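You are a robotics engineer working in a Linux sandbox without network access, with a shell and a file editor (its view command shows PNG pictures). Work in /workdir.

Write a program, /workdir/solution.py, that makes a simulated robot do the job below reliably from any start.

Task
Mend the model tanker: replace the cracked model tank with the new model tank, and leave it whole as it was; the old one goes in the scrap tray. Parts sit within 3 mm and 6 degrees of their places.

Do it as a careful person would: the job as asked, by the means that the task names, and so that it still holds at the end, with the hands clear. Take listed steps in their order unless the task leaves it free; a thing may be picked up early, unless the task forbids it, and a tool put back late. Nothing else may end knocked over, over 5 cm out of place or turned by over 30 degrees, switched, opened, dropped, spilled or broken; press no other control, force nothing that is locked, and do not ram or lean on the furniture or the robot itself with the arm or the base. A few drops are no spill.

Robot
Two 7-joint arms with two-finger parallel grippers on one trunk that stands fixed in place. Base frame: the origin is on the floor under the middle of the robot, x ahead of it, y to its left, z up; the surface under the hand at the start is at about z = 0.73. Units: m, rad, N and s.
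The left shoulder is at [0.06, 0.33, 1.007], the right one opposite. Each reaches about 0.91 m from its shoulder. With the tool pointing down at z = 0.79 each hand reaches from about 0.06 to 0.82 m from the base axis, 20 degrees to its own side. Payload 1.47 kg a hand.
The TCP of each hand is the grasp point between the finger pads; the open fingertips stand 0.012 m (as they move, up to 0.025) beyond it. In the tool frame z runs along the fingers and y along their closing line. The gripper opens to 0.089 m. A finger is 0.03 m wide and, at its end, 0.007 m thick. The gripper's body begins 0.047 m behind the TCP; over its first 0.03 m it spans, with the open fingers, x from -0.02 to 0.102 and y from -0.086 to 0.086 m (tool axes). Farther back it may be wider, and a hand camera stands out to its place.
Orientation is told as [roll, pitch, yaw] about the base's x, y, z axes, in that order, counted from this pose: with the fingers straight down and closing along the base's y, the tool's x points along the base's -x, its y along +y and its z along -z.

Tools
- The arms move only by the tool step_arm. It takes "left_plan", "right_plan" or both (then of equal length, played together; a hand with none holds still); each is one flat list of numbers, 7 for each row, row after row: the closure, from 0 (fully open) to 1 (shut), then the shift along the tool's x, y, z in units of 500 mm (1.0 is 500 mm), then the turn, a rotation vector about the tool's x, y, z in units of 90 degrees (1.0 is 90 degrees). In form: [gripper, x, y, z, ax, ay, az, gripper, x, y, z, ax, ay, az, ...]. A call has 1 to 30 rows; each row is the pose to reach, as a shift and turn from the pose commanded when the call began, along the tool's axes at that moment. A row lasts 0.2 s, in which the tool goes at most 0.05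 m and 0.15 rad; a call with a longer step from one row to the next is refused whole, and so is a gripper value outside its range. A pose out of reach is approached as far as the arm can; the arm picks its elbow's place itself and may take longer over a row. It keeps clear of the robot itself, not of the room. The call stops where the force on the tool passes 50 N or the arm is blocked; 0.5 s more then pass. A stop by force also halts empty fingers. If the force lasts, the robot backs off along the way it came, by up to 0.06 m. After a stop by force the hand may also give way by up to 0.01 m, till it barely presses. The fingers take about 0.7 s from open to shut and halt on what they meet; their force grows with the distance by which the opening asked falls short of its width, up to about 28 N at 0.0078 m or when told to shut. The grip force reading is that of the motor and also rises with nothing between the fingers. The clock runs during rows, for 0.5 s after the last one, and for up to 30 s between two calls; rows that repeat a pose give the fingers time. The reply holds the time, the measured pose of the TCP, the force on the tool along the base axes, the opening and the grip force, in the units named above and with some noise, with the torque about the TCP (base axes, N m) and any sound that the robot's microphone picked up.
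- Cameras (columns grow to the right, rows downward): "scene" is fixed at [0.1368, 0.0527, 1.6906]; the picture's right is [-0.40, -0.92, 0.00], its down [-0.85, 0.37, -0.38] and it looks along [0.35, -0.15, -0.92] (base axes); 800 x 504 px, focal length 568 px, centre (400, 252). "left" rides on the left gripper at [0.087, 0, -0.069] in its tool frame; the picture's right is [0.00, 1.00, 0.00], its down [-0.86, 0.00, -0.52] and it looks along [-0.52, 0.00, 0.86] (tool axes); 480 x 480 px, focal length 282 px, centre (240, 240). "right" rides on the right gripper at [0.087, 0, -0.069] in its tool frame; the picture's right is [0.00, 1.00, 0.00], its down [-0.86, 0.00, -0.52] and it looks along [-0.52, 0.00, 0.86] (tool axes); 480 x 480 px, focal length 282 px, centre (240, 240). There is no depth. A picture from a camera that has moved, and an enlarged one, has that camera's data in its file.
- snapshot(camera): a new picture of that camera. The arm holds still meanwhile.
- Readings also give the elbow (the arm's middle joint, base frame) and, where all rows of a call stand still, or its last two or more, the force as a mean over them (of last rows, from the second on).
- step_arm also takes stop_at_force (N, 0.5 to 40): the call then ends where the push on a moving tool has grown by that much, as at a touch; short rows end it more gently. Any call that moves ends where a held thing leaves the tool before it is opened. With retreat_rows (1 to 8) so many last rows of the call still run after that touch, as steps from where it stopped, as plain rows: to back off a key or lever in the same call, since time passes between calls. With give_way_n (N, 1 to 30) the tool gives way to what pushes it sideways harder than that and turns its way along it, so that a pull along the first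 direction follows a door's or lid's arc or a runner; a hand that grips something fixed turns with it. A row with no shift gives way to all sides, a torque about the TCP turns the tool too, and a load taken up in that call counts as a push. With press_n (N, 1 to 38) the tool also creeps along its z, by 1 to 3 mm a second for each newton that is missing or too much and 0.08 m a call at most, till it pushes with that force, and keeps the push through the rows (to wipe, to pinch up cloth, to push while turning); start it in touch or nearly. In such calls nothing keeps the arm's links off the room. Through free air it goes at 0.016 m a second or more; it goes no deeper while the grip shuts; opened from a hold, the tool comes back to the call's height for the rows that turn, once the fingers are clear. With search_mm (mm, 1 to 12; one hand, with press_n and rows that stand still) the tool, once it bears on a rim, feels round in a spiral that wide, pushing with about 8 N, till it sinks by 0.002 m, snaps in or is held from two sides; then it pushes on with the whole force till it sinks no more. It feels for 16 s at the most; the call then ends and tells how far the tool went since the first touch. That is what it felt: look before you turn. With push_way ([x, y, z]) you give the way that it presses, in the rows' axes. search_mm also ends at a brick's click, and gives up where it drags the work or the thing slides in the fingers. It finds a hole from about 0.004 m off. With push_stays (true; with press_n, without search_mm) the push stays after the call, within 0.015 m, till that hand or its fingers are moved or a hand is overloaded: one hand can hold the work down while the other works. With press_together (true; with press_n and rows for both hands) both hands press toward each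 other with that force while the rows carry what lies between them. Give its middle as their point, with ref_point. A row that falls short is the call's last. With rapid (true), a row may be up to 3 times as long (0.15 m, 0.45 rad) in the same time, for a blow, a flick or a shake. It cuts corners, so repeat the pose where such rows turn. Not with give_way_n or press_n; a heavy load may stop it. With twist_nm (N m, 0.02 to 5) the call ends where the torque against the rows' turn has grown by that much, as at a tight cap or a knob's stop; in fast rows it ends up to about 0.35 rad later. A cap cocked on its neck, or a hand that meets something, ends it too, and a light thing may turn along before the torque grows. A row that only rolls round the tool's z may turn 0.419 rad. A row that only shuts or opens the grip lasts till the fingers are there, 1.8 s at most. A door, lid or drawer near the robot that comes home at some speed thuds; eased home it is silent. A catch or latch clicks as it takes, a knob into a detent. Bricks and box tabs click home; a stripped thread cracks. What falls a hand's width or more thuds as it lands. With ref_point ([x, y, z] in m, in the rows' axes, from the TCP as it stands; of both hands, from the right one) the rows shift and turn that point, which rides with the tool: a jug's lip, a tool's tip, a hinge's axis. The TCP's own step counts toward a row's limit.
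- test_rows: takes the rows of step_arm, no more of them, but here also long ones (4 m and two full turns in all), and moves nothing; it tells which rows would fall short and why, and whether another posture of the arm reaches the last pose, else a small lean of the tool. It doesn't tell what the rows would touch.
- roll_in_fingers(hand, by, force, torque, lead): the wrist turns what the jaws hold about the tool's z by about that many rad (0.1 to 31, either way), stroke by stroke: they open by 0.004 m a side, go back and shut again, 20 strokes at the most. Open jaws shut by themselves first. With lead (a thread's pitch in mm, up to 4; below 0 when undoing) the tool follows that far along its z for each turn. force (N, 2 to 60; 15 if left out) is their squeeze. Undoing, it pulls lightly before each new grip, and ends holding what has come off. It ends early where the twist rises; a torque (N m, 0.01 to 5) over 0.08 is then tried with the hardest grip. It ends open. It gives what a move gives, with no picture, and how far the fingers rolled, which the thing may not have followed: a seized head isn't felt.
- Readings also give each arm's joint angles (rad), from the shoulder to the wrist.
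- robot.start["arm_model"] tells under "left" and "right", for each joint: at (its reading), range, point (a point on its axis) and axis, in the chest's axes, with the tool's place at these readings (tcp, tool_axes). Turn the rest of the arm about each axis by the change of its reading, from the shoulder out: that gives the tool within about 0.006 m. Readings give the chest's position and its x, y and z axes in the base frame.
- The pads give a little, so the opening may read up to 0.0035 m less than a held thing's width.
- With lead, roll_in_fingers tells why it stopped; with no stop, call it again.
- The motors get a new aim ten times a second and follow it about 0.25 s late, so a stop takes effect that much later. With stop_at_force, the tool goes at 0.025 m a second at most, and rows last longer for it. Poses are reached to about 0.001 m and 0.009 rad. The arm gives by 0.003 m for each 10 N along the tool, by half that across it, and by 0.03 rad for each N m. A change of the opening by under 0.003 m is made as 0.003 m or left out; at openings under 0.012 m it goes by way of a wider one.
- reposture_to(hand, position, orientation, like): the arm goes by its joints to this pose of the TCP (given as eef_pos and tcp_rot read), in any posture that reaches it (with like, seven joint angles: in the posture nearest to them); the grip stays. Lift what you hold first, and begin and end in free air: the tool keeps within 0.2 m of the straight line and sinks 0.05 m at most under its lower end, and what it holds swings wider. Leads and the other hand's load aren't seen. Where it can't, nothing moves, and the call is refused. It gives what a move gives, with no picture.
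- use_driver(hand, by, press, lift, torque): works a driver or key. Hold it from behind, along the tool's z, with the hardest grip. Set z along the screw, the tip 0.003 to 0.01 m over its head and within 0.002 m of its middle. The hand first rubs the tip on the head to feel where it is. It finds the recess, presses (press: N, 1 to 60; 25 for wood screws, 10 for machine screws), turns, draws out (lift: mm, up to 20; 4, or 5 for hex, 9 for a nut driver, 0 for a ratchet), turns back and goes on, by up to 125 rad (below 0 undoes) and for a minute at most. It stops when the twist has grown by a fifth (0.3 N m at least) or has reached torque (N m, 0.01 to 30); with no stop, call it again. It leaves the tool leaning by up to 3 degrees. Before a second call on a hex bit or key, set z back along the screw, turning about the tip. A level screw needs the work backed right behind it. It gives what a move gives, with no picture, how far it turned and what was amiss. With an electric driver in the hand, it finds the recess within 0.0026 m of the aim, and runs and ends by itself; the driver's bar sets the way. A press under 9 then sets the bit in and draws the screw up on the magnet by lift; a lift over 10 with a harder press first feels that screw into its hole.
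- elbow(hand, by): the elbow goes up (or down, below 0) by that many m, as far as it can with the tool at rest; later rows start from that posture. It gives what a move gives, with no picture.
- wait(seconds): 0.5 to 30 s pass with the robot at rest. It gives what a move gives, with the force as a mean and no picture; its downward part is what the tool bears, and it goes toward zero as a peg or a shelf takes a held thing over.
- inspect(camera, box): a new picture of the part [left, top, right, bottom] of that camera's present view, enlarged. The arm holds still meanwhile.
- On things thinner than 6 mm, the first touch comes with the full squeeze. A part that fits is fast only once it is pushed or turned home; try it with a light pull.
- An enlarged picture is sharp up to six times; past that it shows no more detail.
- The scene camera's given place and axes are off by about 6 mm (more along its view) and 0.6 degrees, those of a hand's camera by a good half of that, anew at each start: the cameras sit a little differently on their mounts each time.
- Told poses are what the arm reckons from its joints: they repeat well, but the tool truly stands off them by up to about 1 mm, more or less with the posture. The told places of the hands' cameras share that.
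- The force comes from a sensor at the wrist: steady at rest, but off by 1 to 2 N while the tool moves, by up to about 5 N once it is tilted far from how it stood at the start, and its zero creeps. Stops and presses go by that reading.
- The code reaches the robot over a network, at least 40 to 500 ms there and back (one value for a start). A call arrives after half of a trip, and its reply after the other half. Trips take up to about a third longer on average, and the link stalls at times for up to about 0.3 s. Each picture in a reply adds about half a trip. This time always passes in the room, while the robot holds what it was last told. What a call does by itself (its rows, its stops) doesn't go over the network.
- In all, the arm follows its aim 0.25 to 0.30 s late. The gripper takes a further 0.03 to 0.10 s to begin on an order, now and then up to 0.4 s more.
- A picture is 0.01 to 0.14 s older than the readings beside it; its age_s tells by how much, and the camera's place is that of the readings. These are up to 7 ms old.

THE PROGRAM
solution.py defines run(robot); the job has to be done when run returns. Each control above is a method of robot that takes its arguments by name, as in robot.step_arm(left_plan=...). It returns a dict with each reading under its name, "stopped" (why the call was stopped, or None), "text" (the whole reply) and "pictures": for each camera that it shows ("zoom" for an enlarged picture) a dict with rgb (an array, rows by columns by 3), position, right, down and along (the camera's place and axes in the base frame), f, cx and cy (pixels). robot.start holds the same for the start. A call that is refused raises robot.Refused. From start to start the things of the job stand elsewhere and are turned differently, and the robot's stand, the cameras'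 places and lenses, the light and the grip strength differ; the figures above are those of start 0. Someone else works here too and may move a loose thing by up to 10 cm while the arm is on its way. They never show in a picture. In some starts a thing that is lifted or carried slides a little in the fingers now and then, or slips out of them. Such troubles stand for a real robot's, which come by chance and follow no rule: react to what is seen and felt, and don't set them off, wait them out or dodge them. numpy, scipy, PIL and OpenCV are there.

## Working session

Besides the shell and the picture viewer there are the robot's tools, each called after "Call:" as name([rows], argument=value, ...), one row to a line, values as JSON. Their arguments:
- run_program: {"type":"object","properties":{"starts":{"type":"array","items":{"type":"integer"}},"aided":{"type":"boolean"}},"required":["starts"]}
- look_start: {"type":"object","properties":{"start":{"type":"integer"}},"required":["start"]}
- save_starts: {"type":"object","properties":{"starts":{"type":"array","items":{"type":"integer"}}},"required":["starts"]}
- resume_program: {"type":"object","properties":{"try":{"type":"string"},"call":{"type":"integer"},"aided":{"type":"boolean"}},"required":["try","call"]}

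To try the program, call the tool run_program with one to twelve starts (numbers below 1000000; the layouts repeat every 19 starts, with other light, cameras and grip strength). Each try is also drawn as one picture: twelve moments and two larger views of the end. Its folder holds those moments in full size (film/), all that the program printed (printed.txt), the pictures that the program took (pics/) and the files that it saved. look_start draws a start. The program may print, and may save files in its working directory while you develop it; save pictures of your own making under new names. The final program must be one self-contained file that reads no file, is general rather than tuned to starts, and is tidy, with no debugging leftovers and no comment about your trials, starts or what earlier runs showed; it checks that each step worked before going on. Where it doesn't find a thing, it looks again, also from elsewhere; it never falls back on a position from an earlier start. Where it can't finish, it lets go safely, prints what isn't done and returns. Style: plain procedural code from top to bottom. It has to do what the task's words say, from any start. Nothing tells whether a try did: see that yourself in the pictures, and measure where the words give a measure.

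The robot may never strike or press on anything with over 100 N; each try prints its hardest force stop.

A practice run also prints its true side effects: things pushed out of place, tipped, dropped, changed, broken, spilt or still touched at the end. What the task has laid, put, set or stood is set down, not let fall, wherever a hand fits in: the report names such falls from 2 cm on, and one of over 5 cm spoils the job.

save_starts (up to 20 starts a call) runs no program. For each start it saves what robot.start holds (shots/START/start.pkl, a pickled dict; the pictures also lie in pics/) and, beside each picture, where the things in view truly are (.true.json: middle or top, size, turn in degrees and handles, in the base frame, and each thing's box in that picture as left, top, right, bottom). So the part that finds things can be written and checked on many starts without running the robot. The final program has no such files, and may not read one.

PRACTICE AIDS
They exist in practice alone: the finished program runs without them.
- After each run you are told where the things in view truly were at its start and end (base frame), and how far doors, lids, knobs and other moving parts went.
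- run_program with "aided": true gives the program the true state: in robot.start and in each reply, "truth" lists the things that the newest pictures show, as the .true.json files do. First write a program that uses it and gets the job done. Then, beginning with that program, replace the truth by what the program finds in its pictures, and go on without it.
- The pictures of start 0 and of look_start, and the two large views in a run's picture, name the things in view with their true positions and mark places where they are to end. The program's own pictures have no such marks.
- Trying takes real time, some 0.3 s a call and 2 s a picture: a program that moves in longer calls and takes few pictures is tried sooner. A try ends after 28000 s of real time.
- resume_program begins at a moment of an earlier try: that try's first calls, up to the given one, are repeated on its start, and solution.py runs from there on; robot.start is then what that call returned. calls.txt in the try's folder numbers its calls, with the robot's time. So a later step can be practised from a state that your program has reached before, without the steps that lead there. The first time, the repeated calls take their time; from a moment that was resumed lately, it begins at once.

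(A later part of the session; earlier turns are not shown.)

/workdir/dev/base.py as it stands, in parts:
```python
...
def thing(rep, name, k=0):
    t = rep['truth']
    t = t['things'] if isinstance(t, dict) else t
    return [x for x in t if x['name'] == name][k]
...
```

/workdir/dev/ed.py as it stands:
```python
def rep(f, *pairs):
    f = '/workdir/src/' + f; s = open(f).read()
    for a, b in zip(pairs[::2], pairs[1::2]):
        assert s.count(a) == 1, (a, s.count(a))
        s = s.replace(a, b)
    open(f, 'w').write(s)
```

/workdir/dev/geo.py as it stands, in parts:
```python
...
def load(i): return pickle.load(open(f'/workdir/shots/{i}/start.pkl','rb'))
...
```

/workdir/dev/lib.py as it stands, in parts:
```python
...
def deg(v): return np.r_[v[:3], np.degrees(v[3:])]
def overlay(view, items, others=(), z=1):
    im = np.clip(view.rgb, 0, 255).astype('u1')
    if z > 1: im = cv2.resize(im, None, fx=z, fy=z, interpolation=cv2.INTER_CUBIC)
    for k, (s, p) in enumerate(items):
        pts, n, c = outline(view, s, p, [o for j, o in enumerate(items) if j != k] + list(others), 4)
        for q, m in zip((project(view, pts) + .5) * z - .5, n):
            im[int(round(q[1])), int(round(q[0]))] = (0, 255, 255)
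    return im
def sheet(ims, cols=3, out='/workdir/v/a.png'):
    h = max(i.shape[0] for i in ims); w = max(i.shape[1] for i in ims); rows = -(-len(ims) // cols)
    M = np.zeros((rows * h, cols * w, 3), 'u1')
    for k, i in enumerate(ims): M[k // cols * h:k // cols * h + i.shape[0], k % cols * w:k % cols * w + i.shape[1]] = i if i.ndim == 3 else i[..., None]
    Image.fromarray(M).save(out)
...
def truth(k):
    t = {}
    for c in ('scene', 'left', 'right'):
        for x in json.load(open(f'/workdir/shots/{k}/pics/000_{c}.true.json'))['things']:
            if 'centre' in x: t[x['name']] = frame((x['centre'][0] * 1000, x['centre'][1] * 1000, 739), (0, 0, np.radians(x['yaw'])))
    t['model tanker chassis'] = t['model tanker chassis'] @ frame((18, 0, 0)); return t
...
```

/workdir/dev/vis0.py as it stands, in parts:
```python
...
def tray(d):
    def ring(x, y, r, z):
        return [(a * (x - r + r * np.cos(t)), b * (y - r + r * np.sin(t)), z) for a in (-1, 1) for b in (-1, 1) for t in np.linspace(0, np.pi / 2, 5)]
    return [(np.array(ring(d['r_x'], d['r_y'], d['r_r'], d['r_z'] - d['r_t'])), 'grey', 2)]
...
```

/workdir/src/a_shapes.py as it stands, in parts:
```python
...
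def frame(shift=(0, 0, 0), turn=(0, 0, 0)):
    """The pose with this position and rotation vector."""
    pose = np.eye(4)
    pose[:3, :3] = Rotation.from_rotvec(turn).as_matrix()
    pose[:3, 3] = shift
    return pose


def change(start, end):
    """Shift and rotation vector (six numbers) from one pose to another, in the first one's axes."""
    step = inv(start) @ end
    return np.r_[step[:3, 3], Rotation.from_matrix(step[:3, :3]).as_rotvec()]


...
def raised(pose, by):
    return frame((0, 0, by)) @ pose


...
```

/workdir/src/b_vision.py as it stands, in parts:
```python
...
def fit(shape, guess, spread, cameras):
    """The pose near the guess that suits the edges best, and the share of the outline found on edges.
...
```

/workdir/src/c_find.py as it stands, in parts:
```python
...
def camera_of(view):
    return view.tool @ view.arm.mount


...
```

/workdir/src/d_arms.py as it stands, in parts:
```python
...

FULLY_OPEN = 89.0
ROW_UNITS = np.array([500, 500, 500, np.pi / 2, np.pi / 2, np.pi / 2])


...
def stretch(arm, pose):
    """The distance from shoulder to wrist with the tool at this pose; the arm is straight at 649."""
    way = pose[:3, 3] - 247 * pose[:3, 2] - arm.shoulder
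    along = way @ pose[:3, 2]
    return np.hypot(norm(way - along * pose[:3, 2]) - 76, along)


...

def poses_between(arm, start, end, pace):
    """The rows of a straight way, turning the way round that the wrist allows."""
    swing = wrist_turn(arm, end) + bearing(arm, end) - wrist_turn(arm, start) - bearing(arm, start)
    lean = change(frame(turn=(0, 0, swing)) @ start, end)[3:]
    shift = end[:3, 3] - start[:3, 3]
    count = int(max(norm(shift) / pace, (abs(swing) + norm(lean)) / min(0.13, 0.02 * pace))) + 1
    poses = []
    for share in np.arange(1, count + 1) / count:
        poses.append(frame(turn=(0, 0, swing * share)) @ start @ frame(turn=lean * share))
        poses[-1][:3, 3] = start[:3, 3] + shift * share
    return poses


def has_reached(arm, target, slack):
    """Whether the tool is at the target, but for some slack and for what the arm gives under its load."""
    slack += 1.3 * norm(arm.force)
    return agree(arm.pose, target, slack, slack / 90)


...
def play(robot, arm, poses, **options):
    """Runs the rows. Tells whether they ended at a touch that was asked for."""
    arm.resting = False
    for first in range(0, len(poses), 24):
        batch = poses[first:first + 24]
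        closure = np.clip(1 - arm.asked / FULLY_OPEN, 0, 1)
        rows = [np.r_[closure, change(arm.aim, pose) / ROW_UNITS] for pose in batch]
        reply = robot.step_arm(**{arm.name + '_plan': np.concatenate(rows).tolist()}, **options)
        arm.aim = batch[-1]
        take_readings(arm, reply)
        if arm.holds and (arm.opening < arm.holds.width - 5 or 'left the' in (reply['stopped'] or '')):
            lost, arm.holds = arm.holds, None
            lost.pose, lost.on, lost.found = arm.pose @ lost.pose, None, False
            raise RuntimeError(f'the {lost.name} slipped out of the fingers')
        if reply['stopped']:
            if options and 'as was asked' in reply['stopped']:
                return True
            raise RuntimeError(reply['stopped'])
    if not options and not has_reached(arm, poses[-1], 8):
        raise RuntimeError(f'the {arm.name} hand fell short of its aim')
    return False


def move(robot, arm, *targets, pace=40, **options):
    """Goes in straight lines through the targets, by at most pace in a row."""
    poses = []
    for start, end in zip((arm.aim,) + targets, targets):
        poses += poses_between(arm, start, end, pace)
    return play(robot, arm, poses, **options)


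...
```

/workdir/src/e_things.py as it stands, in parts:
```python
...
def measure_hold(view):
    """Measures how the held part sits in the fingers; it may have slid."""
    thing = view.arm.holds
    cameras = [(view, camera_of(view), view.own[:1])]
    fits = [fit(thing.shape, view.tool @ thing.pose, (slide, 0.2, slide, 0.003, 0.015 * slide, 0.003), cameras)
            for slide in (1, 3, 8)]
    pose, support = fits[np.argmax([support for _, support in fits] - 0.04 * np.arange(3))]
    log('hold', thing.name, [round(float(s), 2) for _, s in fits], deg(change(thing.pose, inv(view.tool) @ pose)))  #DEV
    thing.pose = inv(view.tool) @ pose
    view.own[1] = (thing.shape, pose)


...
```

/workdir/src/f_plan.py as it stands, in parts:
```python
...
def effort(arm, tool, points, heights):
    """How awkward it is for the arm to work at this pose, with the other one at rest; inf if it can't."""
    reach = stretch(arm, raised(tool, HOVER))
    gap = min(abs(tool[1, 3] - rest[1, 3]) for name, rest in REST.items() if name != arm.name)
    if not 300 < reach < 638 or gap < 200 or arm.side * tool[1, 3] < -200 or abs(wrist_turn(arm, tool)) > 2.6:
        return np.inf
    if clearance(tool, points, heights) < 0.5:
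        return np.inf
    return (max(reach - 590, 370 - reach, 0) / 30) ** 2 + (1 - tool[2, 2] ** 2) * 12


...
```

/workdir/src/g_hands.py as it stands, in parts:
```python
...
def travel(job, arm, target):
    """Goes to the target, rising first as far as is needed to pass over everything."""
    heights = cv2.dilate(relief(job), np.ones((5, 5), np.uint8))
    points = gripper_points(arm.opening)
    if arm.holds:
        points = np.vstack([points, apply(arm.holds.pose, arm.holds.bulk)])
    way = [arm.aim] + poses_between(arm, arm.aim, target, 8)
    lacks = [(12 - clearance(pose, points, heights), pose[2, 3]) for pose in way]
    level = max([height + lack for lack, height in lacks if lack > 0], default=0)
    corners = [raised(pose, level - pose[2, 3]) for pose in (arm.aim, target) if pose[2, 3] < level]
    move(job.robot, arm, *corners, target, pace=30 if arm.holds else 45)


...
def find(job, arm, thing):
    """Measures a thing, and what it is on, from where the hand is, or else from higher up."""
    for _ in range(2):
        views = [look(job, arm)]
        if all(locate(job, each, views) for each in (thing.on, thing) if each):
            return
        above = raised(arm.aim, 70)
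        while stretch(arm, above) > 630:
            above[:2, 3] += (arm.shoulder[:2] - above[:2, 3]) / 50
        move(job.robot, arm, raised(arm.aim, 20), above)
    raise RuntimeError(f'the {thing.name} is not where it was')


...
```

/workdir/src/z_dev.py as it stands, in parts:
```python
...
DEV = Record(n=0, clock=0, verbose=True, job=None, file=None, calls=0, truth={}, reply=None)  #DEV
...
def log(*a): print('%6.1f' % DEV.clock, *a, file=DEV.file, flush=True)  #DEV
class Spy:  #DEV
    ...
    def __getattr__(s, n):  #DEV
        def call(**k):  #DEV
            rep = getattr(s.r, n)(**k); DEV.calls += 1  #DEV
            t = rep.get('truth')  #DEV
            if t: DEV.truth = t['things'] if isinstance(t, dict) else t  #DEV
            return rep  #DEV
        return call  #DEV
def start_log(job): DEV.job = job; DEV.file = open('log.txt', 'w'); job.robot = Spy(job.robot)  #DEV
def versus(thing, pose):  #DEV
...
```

```bash
cd /workdir; dev/sum.sh 017 | cut -c1-230; grep -B8 -m1 "TROUBLE" runs/017_start6/log.txt | cut -c1-220; grep -B8 -A40 -m1 "TROUBLE" runs/017_start7/log.txt | grep -v judge| cut -c1-220
```

```text
== 017_start0
{chassis s0.43} 
 11.2 ladder False L.0 L.0 st-1.7 pk 
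 48.9 rear strap False R.0 <pop> p4.5:0.2 p9:0.1 R.0 st-0.5 pk 
 79.7 front strap False L.0 p4.5:-5.2 BR <pop> p6:0.1 p10:0.5 p14:0.3 L.0 st-0.9 pk 
 138.7 cracked tank True R.0 R.0 st0.5 OK 2.2 0.2 0.1 
 172.9 new tank True L.0 L.0 d-0.4 OK 0.6 0.3 -1.2 
 211.2 front strap True L.0 L.0 d0.2 <snap> P34.6 OK 0.3 -0.1 -0.4 
 262.3 rear strap True R.0 {rear s0.40} R.0 d0.7 <snap> P28.0 OK 0.1 0.3 0.4 
 317.7 ladder True R.0 R.0 d-0.2 OK -0.1 0.2 0.3
== 017_start1

 10.3 ladder False R.0 R.0 st-1.0 pk 
 41.1 rear strap False R.0 <pop> p4.5:0.3 p9:-0.1 R.0 st0.2 pk 
 71.9 front strap False L.2 {front s0.46} <pop> p4.5:-0.5 p9:-0.1 L.2 st-1.1 pk 
 101.3 cracked tank True R.0 R.0 st0.6 OK 0.5 -0.5 0.2 
 134.6 new tank True L.2 L.2 d-0.3 OK -0.6 -0.1 -0.1 
 170.7 front strap True R.0 R.0 d0.6 <snap> P27.0 OK 0.2 -0.1 -0.1 
 227.8 rear strap True R.0 {rear s0.40} R.0 d1.6 <snap> P24.6 OK -0.7 -0.1 0.8 
 278.9 ladder True R.0 R.0 d-0.6 OK -0.4 0.2 0.3
== 017_start2

 13.4 ladder False L.0 L.0 st0.0 pk 
 63.9 rear strap False R.0 <pop> p4.5:2.7 p9:-0.4 R.0 st-0.6 pk 
 101.7 front strap False L.0 <pop> p4.5:0.6 p9:0.1 L.0 st-0.1 pk 
 137.9 cracked tank True R.0 R.0 st0.5 OK 0.7 0.2 0.0 
 172.9 new tank True L.0 L.0 d0.5 OK 0.4 -0.3 -0.4 
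 219.5 front strap True L.0 L.0 d0.6 <snap> P21.7 OK -0.2 0.1 -0.0 
 285.0 rear strap True L.0 L.0 d1.4 <snap> P34.6 OK -0.4 -0.1 0.8 
 352.7 ladder True L.0 L.0 d-0.2 OK -0.2 0.4 0.3
== 017_start3
{chassis s0.47} 
 11.7 ladder False R.0 R.0 st-1.5 pk 
 46.0 rear strap False R.0 <pop> p4.5:-0.3 p9:-0.1 R.0 st-0.9 pk 
 82.5 front strap False L.0 p4.5:-5.9 BR <pop> p6:-0.1 p10:-0.4 p14:-0.3 L.0 HOLD[-0.1, -0.0, -4.6, 0.0, -0.2, -0.0] st-0.2 pk 
 142.8 cracked tank True L.0 L.0 HOLD[-0.2, 0.1, 5.2, -0.0, 0.4, -0.1] L.0 st-0.6 pk 
 176.0 cracked tank True L.0 L.0 st-3.5 OK 1.0 -1.5 -0.7 
 203.6 new tank True L.0 L.0 d0.5 OK -0.1 -0.3 -0.3 
 241.3 front strap True L.0 L.0 d0.4 <snap> P31.7 OK 0.2 -0.1 -0.3 
 296.9 rear strap True R.0 R.0 d0.9 <snap> P21.7 OK 0.3 0.1 0.5 
 352.8 ladder True R.0 R.0 d-0.3 OK -0.1 0.5 0.6
== 017_start4

 12.6 ladder False R.0 R.0 st-1.4 pk 
 47.4 rear strap False R.0 <pop> p4.5:0.3 p9:0.1 R.0 st-0.7 pk 
 83.5 front strap False L.0 <pop> p4.5:-0.6 p9:-0.3 L.0 st-0.4 pk 
 122.9 cracked tank True R.0 R.0 st0.9 OK 0.5 -0.5 -0.2 
 156.7 new tank True R.0 R.0 d-0.3 OK -0.2 0.4 -0.3 
 201.5 front strap True L.0 L.0 d4.9 d5.6 d0.6 <snap> P27.6 OK 0.1 0.1 -0.4 
 292.6 rear strap True L.0 L.0 d1.1 <snap> P13.5 OK 0.2 0.2 0.7 
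 347.6 ladder True R.0 R.0 d-0.1 OK -0.2 0.5 0.2
== 017_start5

 11.0 ladder False L.0 L.0 st-1.3 pk 
 48.4 rear strap False R.0 <pop> p4.5:0.7 p9:0.2 R.0 st-0.5 pk 
 83.8 front strap False L.0 p4.5:-5.9 BR <pop> p6:-0.2 p10:-0.1 p14:0.0 L.0 st-0.2 pk 
 144.6 cracked tank True R.0 R.0 st0.7 OK 0.7 -0.9 0.1 
 175.8 new tank True R.0 R.0 R.0 d-0.5 OK 0.5 -0.2 -1.1 
 217.9 front strap True L.0 L.0 d0.8 <snap> P29.2 OK -0.3 0.0 -0.0 
 271.7 rear strap True L.0 L.0 d0.9 <snap> P32.9 OK 0.4 0.0 0.3 
 334.5 ladder True L.0 L.0 d1.0 OK -0.1 0.4 0.8
== 017_start6
{chassis s0.43} 
 10.7 ladder False R.2 R.2 st-0.8 pk 
 40.8 rear strap False R.2 <pop> p4.5:-0.5 p9:0.1 R.2 st-0.2 pk 
 78.9 front strap False R.2 p4.5:-5.7 BR p6:-8.7 <pop> p10:0.2 p14:-0.1 R.2 !! row 1 steps farther than a row can; nothing moved 
 138.9 front strap False R.2 !! row 1 steps farther than a row can; nothing moved 
 140.2 front strap False R.2 !! row 1 steps farther than a row can; nothing moved 
 141.6 front strap False R.2 !! row 1 steps farther than a row can; nothing moved 
 142.9 front strap False R.2 !! row 1 steps farther than a row can; nothing moved 
 144.2 front strap False R.2 !! row 1 steps farther than a row can; nothing moved 
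 145.5 front strap False R.2 !! row 1 steps farther than a row can; nothing moved 
 146.6 front strap False R.2 !! row 1 steps farther than a row can; nothing moved
== 017_start7

 12.4 ladder False R.0 R.0 st-1.2 pk 
 48.0 rear strap False R.0 <pop> p4.5:0.1 p9:0.0 R.0 HOLD[0.3, 0.1, -2.8, 0.0, 0.5, 0.0] st4.4 !! the rear strap found no firm place to stand 
 80.0 rear strap False R.0 st3.9 pk 
 90.1 front strap False R.2 <pop> p4.5:-1.0 p9:-1.0 R.2 !! row 1 steps farther than a row can; nothing moved 
 112.5 front strap False R.2 !! row 1 steps farther than a row can; nothing moved 
 114.5 front strap False R.2 !! row 1 steps farther than a row can; nothing moved 
 116.2 front strap False R.2 !! row 1 steps farther than a row can; nothing moved 
 118.0 front strap False R.2 !! the right hand fell short of its aim 
 119.6 front strap False R.2 !! the right hand fell short of its aim 
 121.3 front strap False R.2 st-0.2 pk 
 135.9 cracked tank True R.0 R.0 st0.6 OK 0.0 0.9 0.2 
 165.2 new tank True L.2 L.2 d0.6 OK 0.6 0.2 0.2 
 210.6 front strap True R.2 {front s0.40} R.2 d0.7 <snap> P15.4 OK -0.1 0.2 0.3 
 273.8 rear strap True R.0 R.0 d1.2 <snap> P23.2 OK 0.4 0.2 0.7 
 334.8 ladder True R.0 HOLD[-0.3, -0.0, -3.1, 0.0, 0.1, 0.2] R.0 d1.1 OK -0.1 0.3 0.7
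 127.7       c74 left [715.9 129.1 915.1] off [-0.4 -0.2  0.3] F [-1.3, 0.2, 0.1] open 0.0 elb 0.331  
 132.0       c75 left [ 328.4  398.7 1056.8] off [-1.6 -1.3 -0.2] F [0.3, -0.1, 0.3] open 0.0 elb 0.2861  
 134.3       c76 right [699.6  16.1 842.1] off [ 0.1 -0.1 -0.5] F [-0.1, -0.5, -0.1] open 62.4 elb -0.1721  
 136.0       c77 right [699.4  15.9 894. ] off [-0.1 -0.3  0.4] F [-0.3, -0.2, 0.0] open 62.4 elb -0.1801  
 136.0 view 13 c78
 136.0 hold front strap [0.79, 0.77, 0.77] [ 0.71 -0.   -0.5   0.   -0.19 -0.01]
 136.0 plan front strap 10.3 right tilt 0.20 cam 1.0 to [ 752.  -194.   739.2  161.9    0. ] None stretch [642, 590]
 138.9       c79 right [704.   -8.8 898.5] off [-27.4 105.4  -0.7] F [-0.1, -0.6, 0.0] open 62.4 elb -0.2161  
 138.9 TROUBLE row 1 steps farther than a row can; nothing moved
  69.5 hold rear strap [0.74, 0.73, 0.73] [-0.57  0.03  0.16  0.03 -0.13 -0.01]
  69.5 plan rear strap 6.5 right tilt 0.01 cam 1.0 to [ 560.  -170.   738.7   -1.2    0. ] None stretch [603, 460]
  74.4       c40 right [ 560.6 -169.9  847.8] off [-0.3  0.1  0.3] F [0.2, 0.0, 0.2] open 62.3 elb -0.251  
  74.4 view 10 c41
  74.4 hold rear strap [0.59, 0.61, 0.61] [ 0.29  0.05 -2.81  0.03  0.49  0.03]
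  78.4       c42 right [ 560.3 -169.8  794.9] off [ 0.1  0.2 -0.4] F [-0.2, -0.2, -0.2] open 62.3 elb -0.237  
  80.0       c43 right [ 560.4 -169.8  794.7] off [ 0.2  0.2 10.4] F [-0.1, -0.2, -0.2] open 62.3 elb -0.237  stopped in row 4 (right hand): touch
  80.0 stand True dz 4.4
  80.0 TROUBLE the rear strap found no firm place to stand
  80.0 ==== rear strap False
  80.0 plan rear strap 6.0 right tilt 0.00 cam 1.0 to [ 560.  -170.   738.7   -1.2    0. ] None stretch [460, 457]
  81.6       c44 right [ 559.2 -170.   850.2] off [-1.   0.  -0.1] F [-0.3, -0.3, -0.4] open 62.3 elb -0.2529  
  81.6 view 11 c45
  81.6 hold rear strap [0.61, 0.62, 0.64] [-0.35  0.05 -0.55  0.02 -0.24  0.03]
  85.6       c46 right [ 561.3 -169.8  795.4] off [ 0.5  0.3 -0.5] F [-0.2, 0.0, 0.1] open 62.3 elb -0.2391  
  87.2       c47 right [ 561.  -169.5  794.8] off [0.2 0.6 9.9] F [-0.1, 0.0, 0.2] open 62.3 elb -0.2391  stopped in row 3 (right hand): touch
  87.2 stand True dz 3.9
  88.4       c48 right [ 560.9 -169.5  794.8] off [-0.1  0.   0. ] F [-0.1, 0.0, 0.1] open 80.3 elb -0.2391  
  90.1       c49 right [ 560.4 -170.2  854.8] off [-0.6 -0.7  0. ] F [-0.1, -0.1, -0.1] open 80.3 elb -0.256  
  90.1 view 12 c50
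  90.1 locate rear strap 0.72 [ 560.4 -170.1  738.2   -1.1    0. ] ERR [ 0.4 -0.1 -1.1] yaw -0.1 tilt 0
  90.1 parked rear strap None
  90.1 ==== front strap False
  90.1 plan front strap 10.6 right tilt 0.20 cam 1.0 to [536.  166.  738.7 178.8   0. ] None stretch [593, 583]
  94.9       c51 right [671.1 -37.4 893.2] off [ 1.  -0.5  0.7] F [0.0, 0.0, -0.3] open 80.3 elb -0.1959  
  94.9 view 13 c52
  94.9 locate chassis 0.88 [669.2 -70.8 737.9 -91.4   0.1] ERR [-0.4  0.2 -0.7] yaw -0.4 tilt 0
  94.9 locate front strap 0.64 [670.  -34.9 783.1 -91.4   0.1] ERR [-1.   0.1 -1.2] yaw -0.4 tilt 0
  96.9       c53 right [669.7 -36.7 877.4] off [-0.3  0.1  0.1] F [-0.1, 0.2, -0.7] open 80.3 elb -0.194  
  99.8       c54 right [670.2 -36.8 831.9] off [ 0.2 -0.  -0.4] F [-0.2, 0.1, -1.0] open 80.3 elb -0.185  
 101.8       c55 right [670.3 -36.8 832.4] off [ 0.3 -0.   0.1] F [-0.1, -0.1, -0.8] open 62.3 elb -0.185  
 103.5       c56 right [670.3 -36.9 837. ] off [ 0.3 -0.1  0.2] F [0.1, 0.1, -1.0] open 62.3 elb -0.186 ['heard: pop'] 
 103.5    pull 4.5 F [0.1, 0.1, -1.0] ['pop']
 105.2       c57 right [670.4 -36.8 841. ] off [ 0.4 -0.  -0.3] F [0.0, 0.2, -1.0] open 62.3 elb -0.186  
 105.2    pull 9 F [0.0, 0.2, -1.0] ['pop']
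 106.2       c58 right [670.4 -36.8 840.9] off [ 0.4 -0.  -0.4] F [0.0, 0.2, -1.0] open 62.3 elb -0.186  
 108.2       c59 right [670.3 -36.8 892.3] off [ 0.3 -0.   0. ] F [0.1, 0.2, -0.9] open 62.3 elb -0.194  
 108.2 view 14 c60
 108.2 hold front strap [0.78, 0.78, 0.78] [-0.29  0.    0.19  0.   -0.44 -0.  ]
 108.2 plan front strap 8.2 right tilt 0.21 cam 1.0 to [536.  166.  738.5 178.6   0. ] None stretch [608, 581]
 112.5       c61 right [628.2  23.4 901.8] off [ 43.  -65.8  -0.1] F [0.4, -0.1, 0.3] open 62.3 elb -0.189  
 112.5 TROUBLE row 1 steps farther than a row can; nothing moved
 112.5 ==== front strap False
 112.5 plan front strap 7.9 right tilt 0.21 cam 1.0 to [536.  166.  738.5 178.6   0. ] None stretch [665, 581]
 114.5       c62 right [625.2  26.  901.1] off [  84.4 -129.1    4.3] F [-0.3, -0.2, -0.3] open 62.3 elb -0.1871  
 114.5 TROUBLE row 1 steps farther than a row can; nothing moved
```

```bash
cd /workdir; grep -A22 "142.8 ====" runs/017_start3/log.txt | grep -v judge | cut -c1-200;  grep -A48 "142.8 ====" runs/017_start3/log.txt | tail -26| grep -v judge | cut -c1-200; python - <<'E'
exec(open('/workdir/dev/lib.py').read())
ims = []
for run, n in [('017_start7', 9), ('017_start7', 10), ('017_start7', 11)]:
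    v, j = pickle.load(open(f'/workdir/runs/{run}/view{n:03d}.pkl', 'rb'))
    eye = inv(camera_of(v))
    ims.append(overlay(v, [(s, eye @ p) for s, p in v.own[1:]], [(s, eye @ p) for s, p in v.own[:1]], z=2)[300:900, 200:760])
sheet(ims, 3)
E
```

```text
 142.8 ==== cracked tank True
 142.8 plan cracked tank 0.0 left tilt 0.00 cam -1.0 to [586.8 -31.8 745.   97.    0. ] scrap tray stretch [438, 570]
 145.2       c81 left [453.3  32.5 885.5] off [-1.1  1.5  0.1] F [0.2, 0.4, 0.2] open 72.4 elb 0.315  
 145.2 view 16 c82
 145.2 locate chassis 0.84 [455.3  30.8 738.9 -99.5   0.1] ERR [0.2 0.4 0.4] yaw 0.5 tilt 0
 145.2 locate cracked tank 0.87 [455.1  30.3 783.3 -99.8   0.1] ERR [ 0.   0.2 -0. ] yaw 0.2 tilt 0
 146.8       c83 left [454.8  30.7 869.6] off [-0.2  0.5 -0.2] F [0.1, 0.3, 0.1] open 72.4 elb 0.3152  
 149.6       c84 left [454.9  31.2 824.9] off [-0.1  1.   0.1] F [0.1, 0.2, -0.2] open 72.4 elb 0.316  
 151.3       c85 left [455.2  30.9 825.3] off [0.2 0.7 0.5] F [0.9, 0.1, 0.1] open 54.0 elb 0.3149  
 153.4       c86 left [455.   31.1 834.1] off [-0.   0.9  0.3] F [-0.1, 0.6, -0.6] open 54.0 elb 0.315  
 155.2       c87 left [455.2  31.4 885.3] off [0.2 1.2 0.5] F [-0.2, 0.3, -0.5] open 54.0 elb 0.3139  
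 155.2 view 17 c88
 155.2 hold cracked tank [0.92, 0.92, 0.92] [-0.32 -0.01  0.21 -0.    0.25  0.15]
 155.2 plan cracked tank 0.0 left tilt 0.00 cam -1.0 to [586.8 -31.8 745.   97.    0. ] scrap tray stretch [459, 570]
 161.2       c89 left [587.2 -32.5 868.4] off [ 0.4 -0.1  0. ] F [-0.1, 0.3, -0.2] open 53.6 elb 0.3011  
 162.4       c90 left [586.5 -32.7 846.8] off [-0.3 -0.3 -0. ] F [0.3, 0.4, -0.4] open 53.6 elb 0.3011  
 162.4 view 18 c91
 162.4 hold cracked tank [0.35, 0.95, 0.95] [-0.17  0.06  5.17 -0.03  0.44 -0.1 ]
 162.4 locate scrap tray 0.85 [587.3 -29.7 738.4  96.8   0. ] ERR [-0.7  2.3 -1.4] yaw -0.2 tilt 0
 162.4 plan cracked tank 7.8 left tilt 0.01 cam -1.0 to [488.  382.  738.9 170.5   0. ] None stretch [582, 366]
 167.5       c92 left [490.1 382.  834.8] off [ 1.4  0.1 -0.8] F [0.1, 0.1, -0.7] open 53.6 elb 0.4791  
 167.5 view 19 c93
 167.5 hold cracked tank [0.93, 0.93, 0.93] [ 0.08 -0.01 -0.03  0.   -0.09 -0.01]
 171.1       c94 left [489.5 382.1 779.7] off [ 0.8  0.2 -0.9] F [0.1, 0.3, -0.9] open 53.6 elb 0.4889  
 173.3       c95 left [489.7 381.6 775. ] off [ 1.  -0.3  5.4] F [-0.1, 0.6, -0.2] open 53.6 elb 0.49  stopped in row 7 (left hand): touch
 173.3 stand True dz -0.6
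 174.4       c96 left [489.7 381.6 775. ] off [0. 0. 0.] F [0.2, 0.2, -0.1] open 72.4 elb 0.49  
 176.0       c97 left [489.7 381.8 835. ] off [0.  0.2 0. ] F [0.0, 0.1, -0.2] open 72.4 elb 0.4709  
 176.0 view 20 c98
 176.0 locate cracked tank 0.90 [488.6 381.4 738.3 170.5   0. ] ERR [-0.4 -0.6  0. ] yaw 0.5 tilt 0
 176.0 parked cracked tank None
 176.0 ==== cracked tank True
 176.0 plan cracked tank 0.0 left tilt 0.00 cam -1.0 to [587.3 -29.7 742.4  96.8   0. ] scrap tray stretch [365, 568]
 177.4       c99 left [488.6 381.5 839.3] off [-0.   0.1 -0.5] F [-0.1, 0.2, -0.2] open 72.4 elb 0.469  
 177.4 view 21 c100
 177.4 locate cracked tank 0.88 [488.8 381.6 738.3 170.5   0. ] ERR [-0.2 -0.4  0. ] yaw 0.5 tilt 0
 178.8       c101 left [489.  381.4 825. ] off [ 0.2 -0.2  0.2] F [0.1, 0.3, -0.1] open 72.4 elb 0.477  
 181.6       c102 left [489.  381.9 779.6] off [ 0.2  0.3 -0.2] F [-0.2, 0.1, 0.0] open 72.4 elb 0.4871  
 183.5       c103 left [489.1 381.5 780.2] off [ 0.3 -0.1  0.4] F [0.2, 0.3, -0.3] open 53.6 elb 0.4872  
 185.7       c104 left [488.8 382.  789. ] off [0.  0.4 0.2] F [0.1, 0.0, -0.8] open 53.6 elb 0.4841  
 187.5       c105 left [489.  382.4 839.9] off [0.2 0.8 0.1] F [0.1, 0.3, -1.1] open 53.6 elb 0.471  
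 187.5 view 22 c106
 187.5 hold cracked tank [0.94, 0.94, 0.94] [-0.05  0.06  0.13 -0.02 -0.05 -0.02]
 187.5 plan cracked tank 0.0 left tilt 0.01 cam -1.0 to [587.3 -29.7 742.4 -83.2   0. ] scrap tray stretch [384, 567]
```

View /workdir/v/a.png

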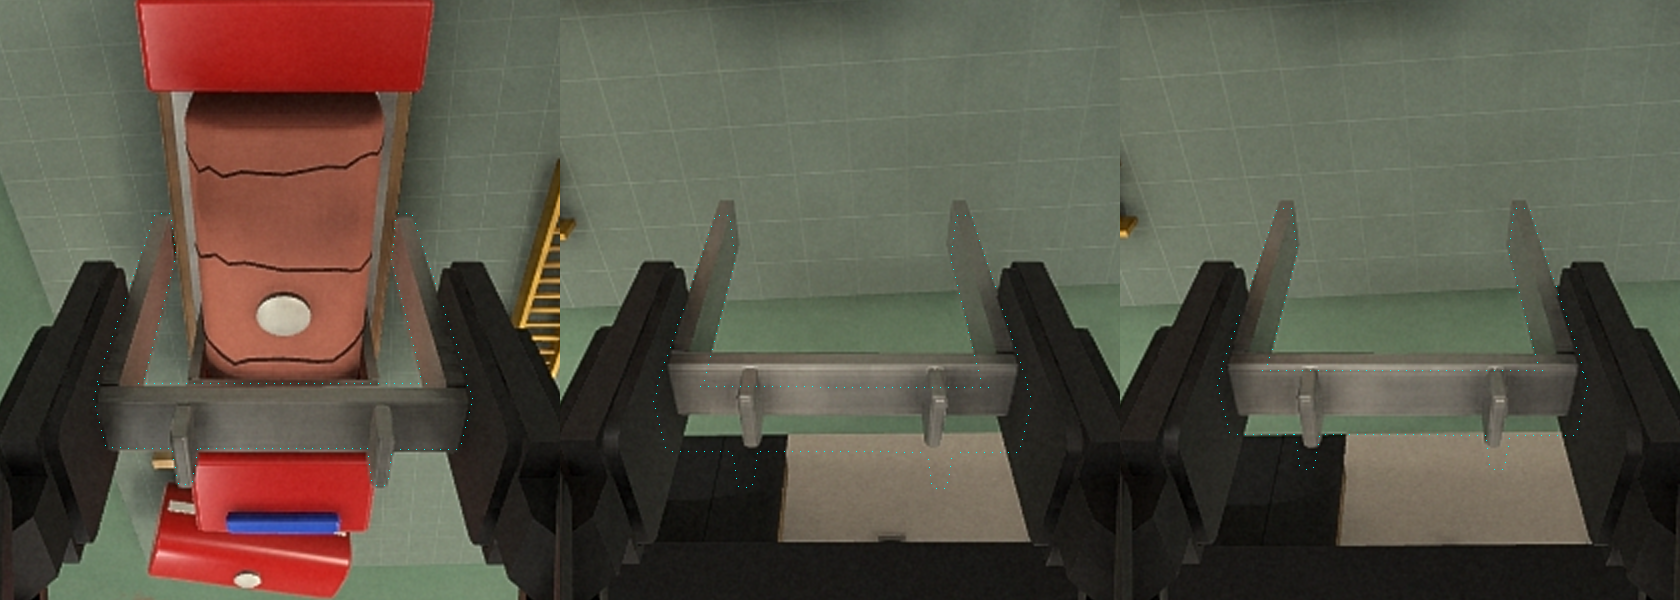

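```bash
cd /workdir; cat > /tmp/h.py <<'E'
exec(open('/workdir/dev/lib.py').read())
for run, n in [('017_start7', 9), ('017_start7', 10), ('017_start7', 11), ('017_start3', 18), ('017_start3', 14),('017_start7', 4)]:
    v, j = pickle.load(open(f'/workdir/runs/{run}/view{n:03d}.pkl', 'rb')); v.rgb = v.rgb.astype('f4')
    th = v.arm.holds
    if not th: continue
    cams = [(v, camera_of(v), v.own[:1])]; t0 = time.time(); res = []
    for dx, dz in itertools.product((-8, -4, 0, 4, 8), np.arange(-12, 13, 3)):
        p, s = fit(th.shape, v.tool @ th.pose @ frame((dx, 0, dz)), (1.2, 0.2, 1, 0.003, 0.03, 0.003), cams)
        res.append((s, deg(change(v.tool @ th.pose, p))))
    res.sort(key=lambda r: -r[0]); print(run, n, th.name, '%.1f s' % (time.time() - t0)); shown = []
    for s, d in res:
        if all(norm(d[:3] - e[:3]) > 1.5 for e in shown) and len(shown) < 4: print('   %.2f' % s, d); shown.append(d)
E
python /tmp/h.py; grep -E "scrap tray|view" runs/017_start5/log.txt | grep -B1 tray | cut -c1-170
```

```text
017_start7 9 rear strap 1.3 s
   0.81 [-0.87 -0.02 -0.4   0.01 -0.68 -0.01]
   0.70 [ 0.57  0.02  0.33  0.01 -1.19 -0.01]
   0.57 [-5.5  -0.02 -1.3   0.02  3.02  0.01]
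   0.56 [-3.54 -0.02 -1.13 -0.    1.19  0.01]
017_start7 10 rear strap 1.2 s
   0.91 [-0.93  0.09 -7.44 -0.02  1.02 -0.01]
   0.72 [ 1.01  0.02 -7.13 -0.01 -0.72 -0.  ]
   0.64 [ 0.23  0.04 -8.9   0.   -1.74 -0.02]
   0.62 [-0.03  0.08 -3.45  0.02  0.01  0.03]
017_start7 11 rear strap 1.1 s
   0.87 [-0.41  0.06 -4.24 -0.02  0.06 -0.01]
   0.72 [-1.85  0.02 -5.11 -0.01  0.54 -0.02]
   0.63 [-0.05  0.02 -5.94 -0.01 -2.07 -0.03]
   0.56 [ 0.79  0.02 -1.66 -0.04 -2.82 -0.01]
017_start3 18 cracked tank 1.1 s
   0.95 [-0.23  0.06  5.21 -0.03  0.48 -0.1 ]
   0.59 [ 0.56  0.08  6.87 -0.03 -1.99 -0.04]
   0.58 [-7.99  0.08  5.16 -0.03  0.49 -0.09]
   0.58 [ 3.11  0.08  4.74 -0.04  1.27 -0.  ]
017_start3 14 front strap 1.1 s
   0.91 [ 0.04 -0.02 -4.92  0.03  0.1  -0.01]
   0.62 [ 2.08  0.05 -5.45 -0.01 -1.42 -0.01]
   0.55 [-0.46 -0.01 -7.41 -0.01  1.38  0.  ]
   0.49 [  8.68   0.03 -11.84  -0.     1.85  -0.01]
  11.0 view 3 c12
  11.0    judge scrap tray 0.65 0.91 at [ 536.1 -248.7  738.7  -93.5    0. ] moved [ 2.64  0.34 -0.46 -0.    0.    1.51]
  11.0    judge scrap tray 0.68 0.89 at [ 536.  -254.8  738.9   86.6    0. ] moved [ 7.15  0.66 -0.21 -0.    0.01  1.65]
  11.0    judge scrap tray 0.59 0.77 at [ 535.3 -235.5  739.5  -92.5    0. ] moved [ 5.58 -0.22  0.36 -0.   -0.    2.45]
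  11.0    judge scrap tray 0.39 0.84 at [ 542.9 -249.2  739.1   81.3    0. ] moved [ 3.84  5.81 -0.02 -0.    0.    1.28]
  11.0 locate scrap tray 0.62 [ 536.  -254.8  738.9   86.6    0. ] ERR [ 1.  -5.8 -0.8] yaw -1.4 tilt 0
--
 144.6 view 15 c82
 144.6 plan cracked tank 0.4 right tilt 0.00 cam -1.0 to [ 536.  -254.8  742.9   86.6    0. ] scrap tray stretch [561, 415]
--
 162.7 view 17 c91
 162.7 plan cracked tank 0.0 right tilt 0.00 cam -1.0 to [ 536.  -254.8  742.9  -93.4    0. ] scrap tray stretch [577, 415]
 167.2 view 18 c93
 167.2    judge scrap tray 0.85 0.88 at [ 534.6 -254.2  738.4   87.3    0. ] moved [ 0.51  1.37 -0.52 -0.    0.01  0.65]
 167.2 locate scrap tray 0.79 [ 534.6 -254.2  738.4   87.3    0. ] ERR [-0.4 -6.2 -1.3] yaw -0.7 tilt 0
 175.8 view 19 c98
 175.8    judge scrap tray 0.78 0.75 at [ 535.5 -254.3  739.    88.     0.1] moved [-0.04 -0.84  0.04 -0.    0.05  0.75]
 175.8 locate scrap tray 0.68 [ 535.5 -254.3  739.    88.     0.1] ERR [ 0.5 -6.3 -0.8] yaw 0.0 tilt 0
```

```bash
cd /workdir; cat > /tmp/h.py <<'E'
exec(open('/workdir/dev/lib.py').read())
ims = []
for run, n in [('017_start5', 18), ('017_start5', 19), ('017_start0', 18), ('017_start3', 18)]:
    v, j = pickle.load(open(f'/workdir/runs/{run}/view{n:03d}.pkl', 'rb')); k = int(run.split('start')[1])
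    eye = inv(camera_of(v)); T = truth(k)['scrap tray']
    ims.append(overlay(v, [(j.tray.shape, eye @ T)], [(s, eye @ p) for s, p in v.own], z=2)[100:800, 100:860])
sheet(ims, 2)
E
python /tmp/h.py
```

```text
(no output)
```

View /workdir/v/a.png

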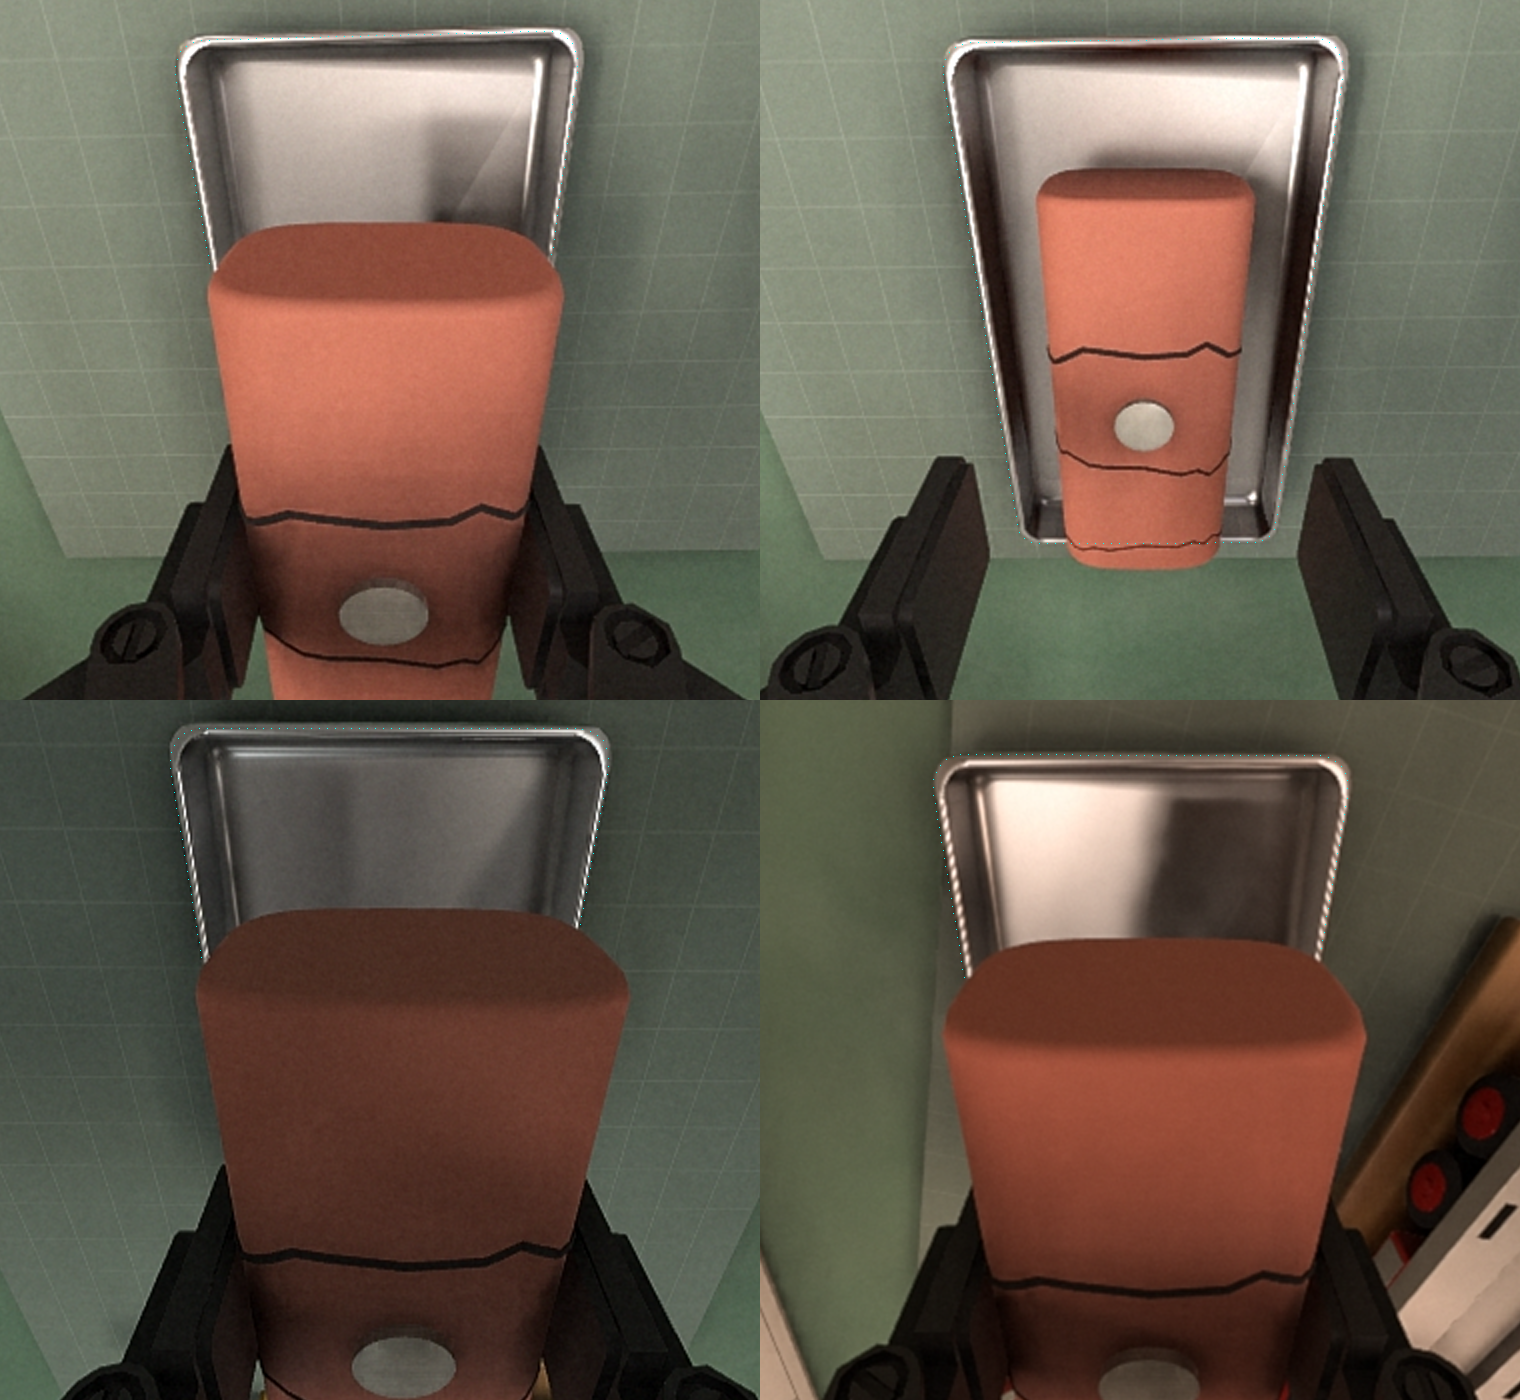

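```bash
cd /workdir; cat > /tmp/e.py <<'E'
exec(open('dev/ed.py').read())
rep('d_arms.py',
'''def poses_between(arm, start, end, pace):
    """The rows of a straight way, turning the way round that the wrist allows."""
''', '''def drawn_in(arm, pose, limit=REACH):
    """The pose, shifted toward the shoulder if it needs more stretch than this."""
    for _ in range(200):
        if stretch(arm, pose) > limit:
            pose = frame(np.r_[arm.shoulder[:2] - pose[:2, 3], 0] / 400) @ pose
    return pose


def poses_between(arm, start, end, pace):
    """The rows of a way that is as straight as the reach allows, turning the way round that the wrist allows."""
''',
"""    poses = []
    for share in np.arange(1, count + 1) / count:
        poses.append(frame(turn=(0, 0, swing * share)) @ start @ frame(turn=lean * share))
        poses[-1][:3, 3] = start[:3, 3] + shift * share
    return poses
""", """    limit = max(REACH, stretch(arm, start), stretch(arm, end)) + 0.5
    poses = []
    for share in np.arange(1, count + 1) / count:
        pose = frame(turn=(0, 0, swing * share)) @ start @ frame(turn=lean * share)
        pose[:3, 3] = start[:3, 3] + shift * share
        poses.append(drawn_in(arm, pose, limit))
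    return poses
""",
"""    for _ in range(200):
        if stretch(arm, pose) > limit:
            pose = frame(np.r_[arm.shoulder[:2] - pose[:2, 3], 0] / 400) @ pose
""", """    while stretch(arm, pose) > limit:
        pose = frame(np.r_[arm.shoulder[:2] - pose[:2, 3], 0] / 400) @ pose
""",
"FULLY_OPEN = 89.0\n", "FULLY_OPEN = 89.0\nREACH = 636\n",
"""    if not options and not has_reached(arm, poses[-1], 8):
        raise RuntimeError(f'the {arm.name} hand fell short of its aim')
""", """        if not has_reached(arm, batch[-1], 8):
            raise RuntimeError(f'the {arm.name} hand fell short of its aim')
""")
rep('f_plan.py', "300 < reach < 638", "300 < reach < REACH")
rep('g_hands.py', "corners = [raised(pose, level - pose[2, 3]) for", "corners = [drawn_in(arm, raised(pose, level - pose[2, 3])) for",
"""        above = raised(arm.aim, 70)
        while stretch(arm, above) > 630:
            above[:2, 3] += (arm.shoulder[:2] - above[:2, 3]) / 50
        move(job.robot, arm, raised(arm.aim, 20), above)
""", """        move(job.robot, arm, drawn_in(arm, raised(arm.aim, 20)), drawn_in(arm, raised(arm.aim, 70)))
""", "pace=30 if arm.holds else 45", "pace=30 if arm.holds else 40")
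rep('e_things.py', """    fits = [fit(thing.shape, view.tool @ thing.pose, (slide, 0.2, slide, 0.003, 0.015 * slide, 0.003), cameras)
            for slide in (1, 3, 8)]
    pose, support = fits[np.argmax([support for _, support in fits] - 0.04 * np.arange(3))]
    log('hold', thing.name, [round(float(s), 2) for _, s in fits], """, """    believed = view.tool @ thing.pose
    fits = [fit(thing.shape, believed @ frame((x, 0, z)), (1.2, 0.2, 1, 0.003, 0.03, 0.003), cameras)
            for x in range(-8, 9, 4) for z in range(-12, 13, 3)]
    pose, support = max(fits, key=lambda fitted: fitted[1] - norm(change(believed, fitted[0])) / 200)
    log('hold', thing.name, [round(float(support), 2)], """)
rep('z_dev.py', "            if t: DEV.truth", "            if t: watch(t['things'] if isinstance(t, dict) else t)  #DEV\n            if t: DEV.truth",
"def start_log", """def watch(ts):  #DEV
    now = {}  #DEV
    for t in ts:  #DEV
        if 'centre' in t and 'board' not in t['name']: now.setdefault(t['name'], []).append(np.r_[np.array(t['centre']) * 1000, t['yaw'], t['tilt']])  #DEV
    if getattr(DEV, 'now', None) is None or str(now) != DEV.now: DEV.now = str(now); print('%6.1f' % DEV.clock, 'c%d' % DEV.calls, *['%s %s' % (k[-13:], np.array(v).round().astype(int).tolist()) for k, v in sorted(now.items())], file=open('truth.txt', 'a'))  #DEV
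def start_log""")
E
python /tmp/e.py; python dev/build.py; python dev/t7.py | grep -c FAIL
```

```text
1282 lines
0
```

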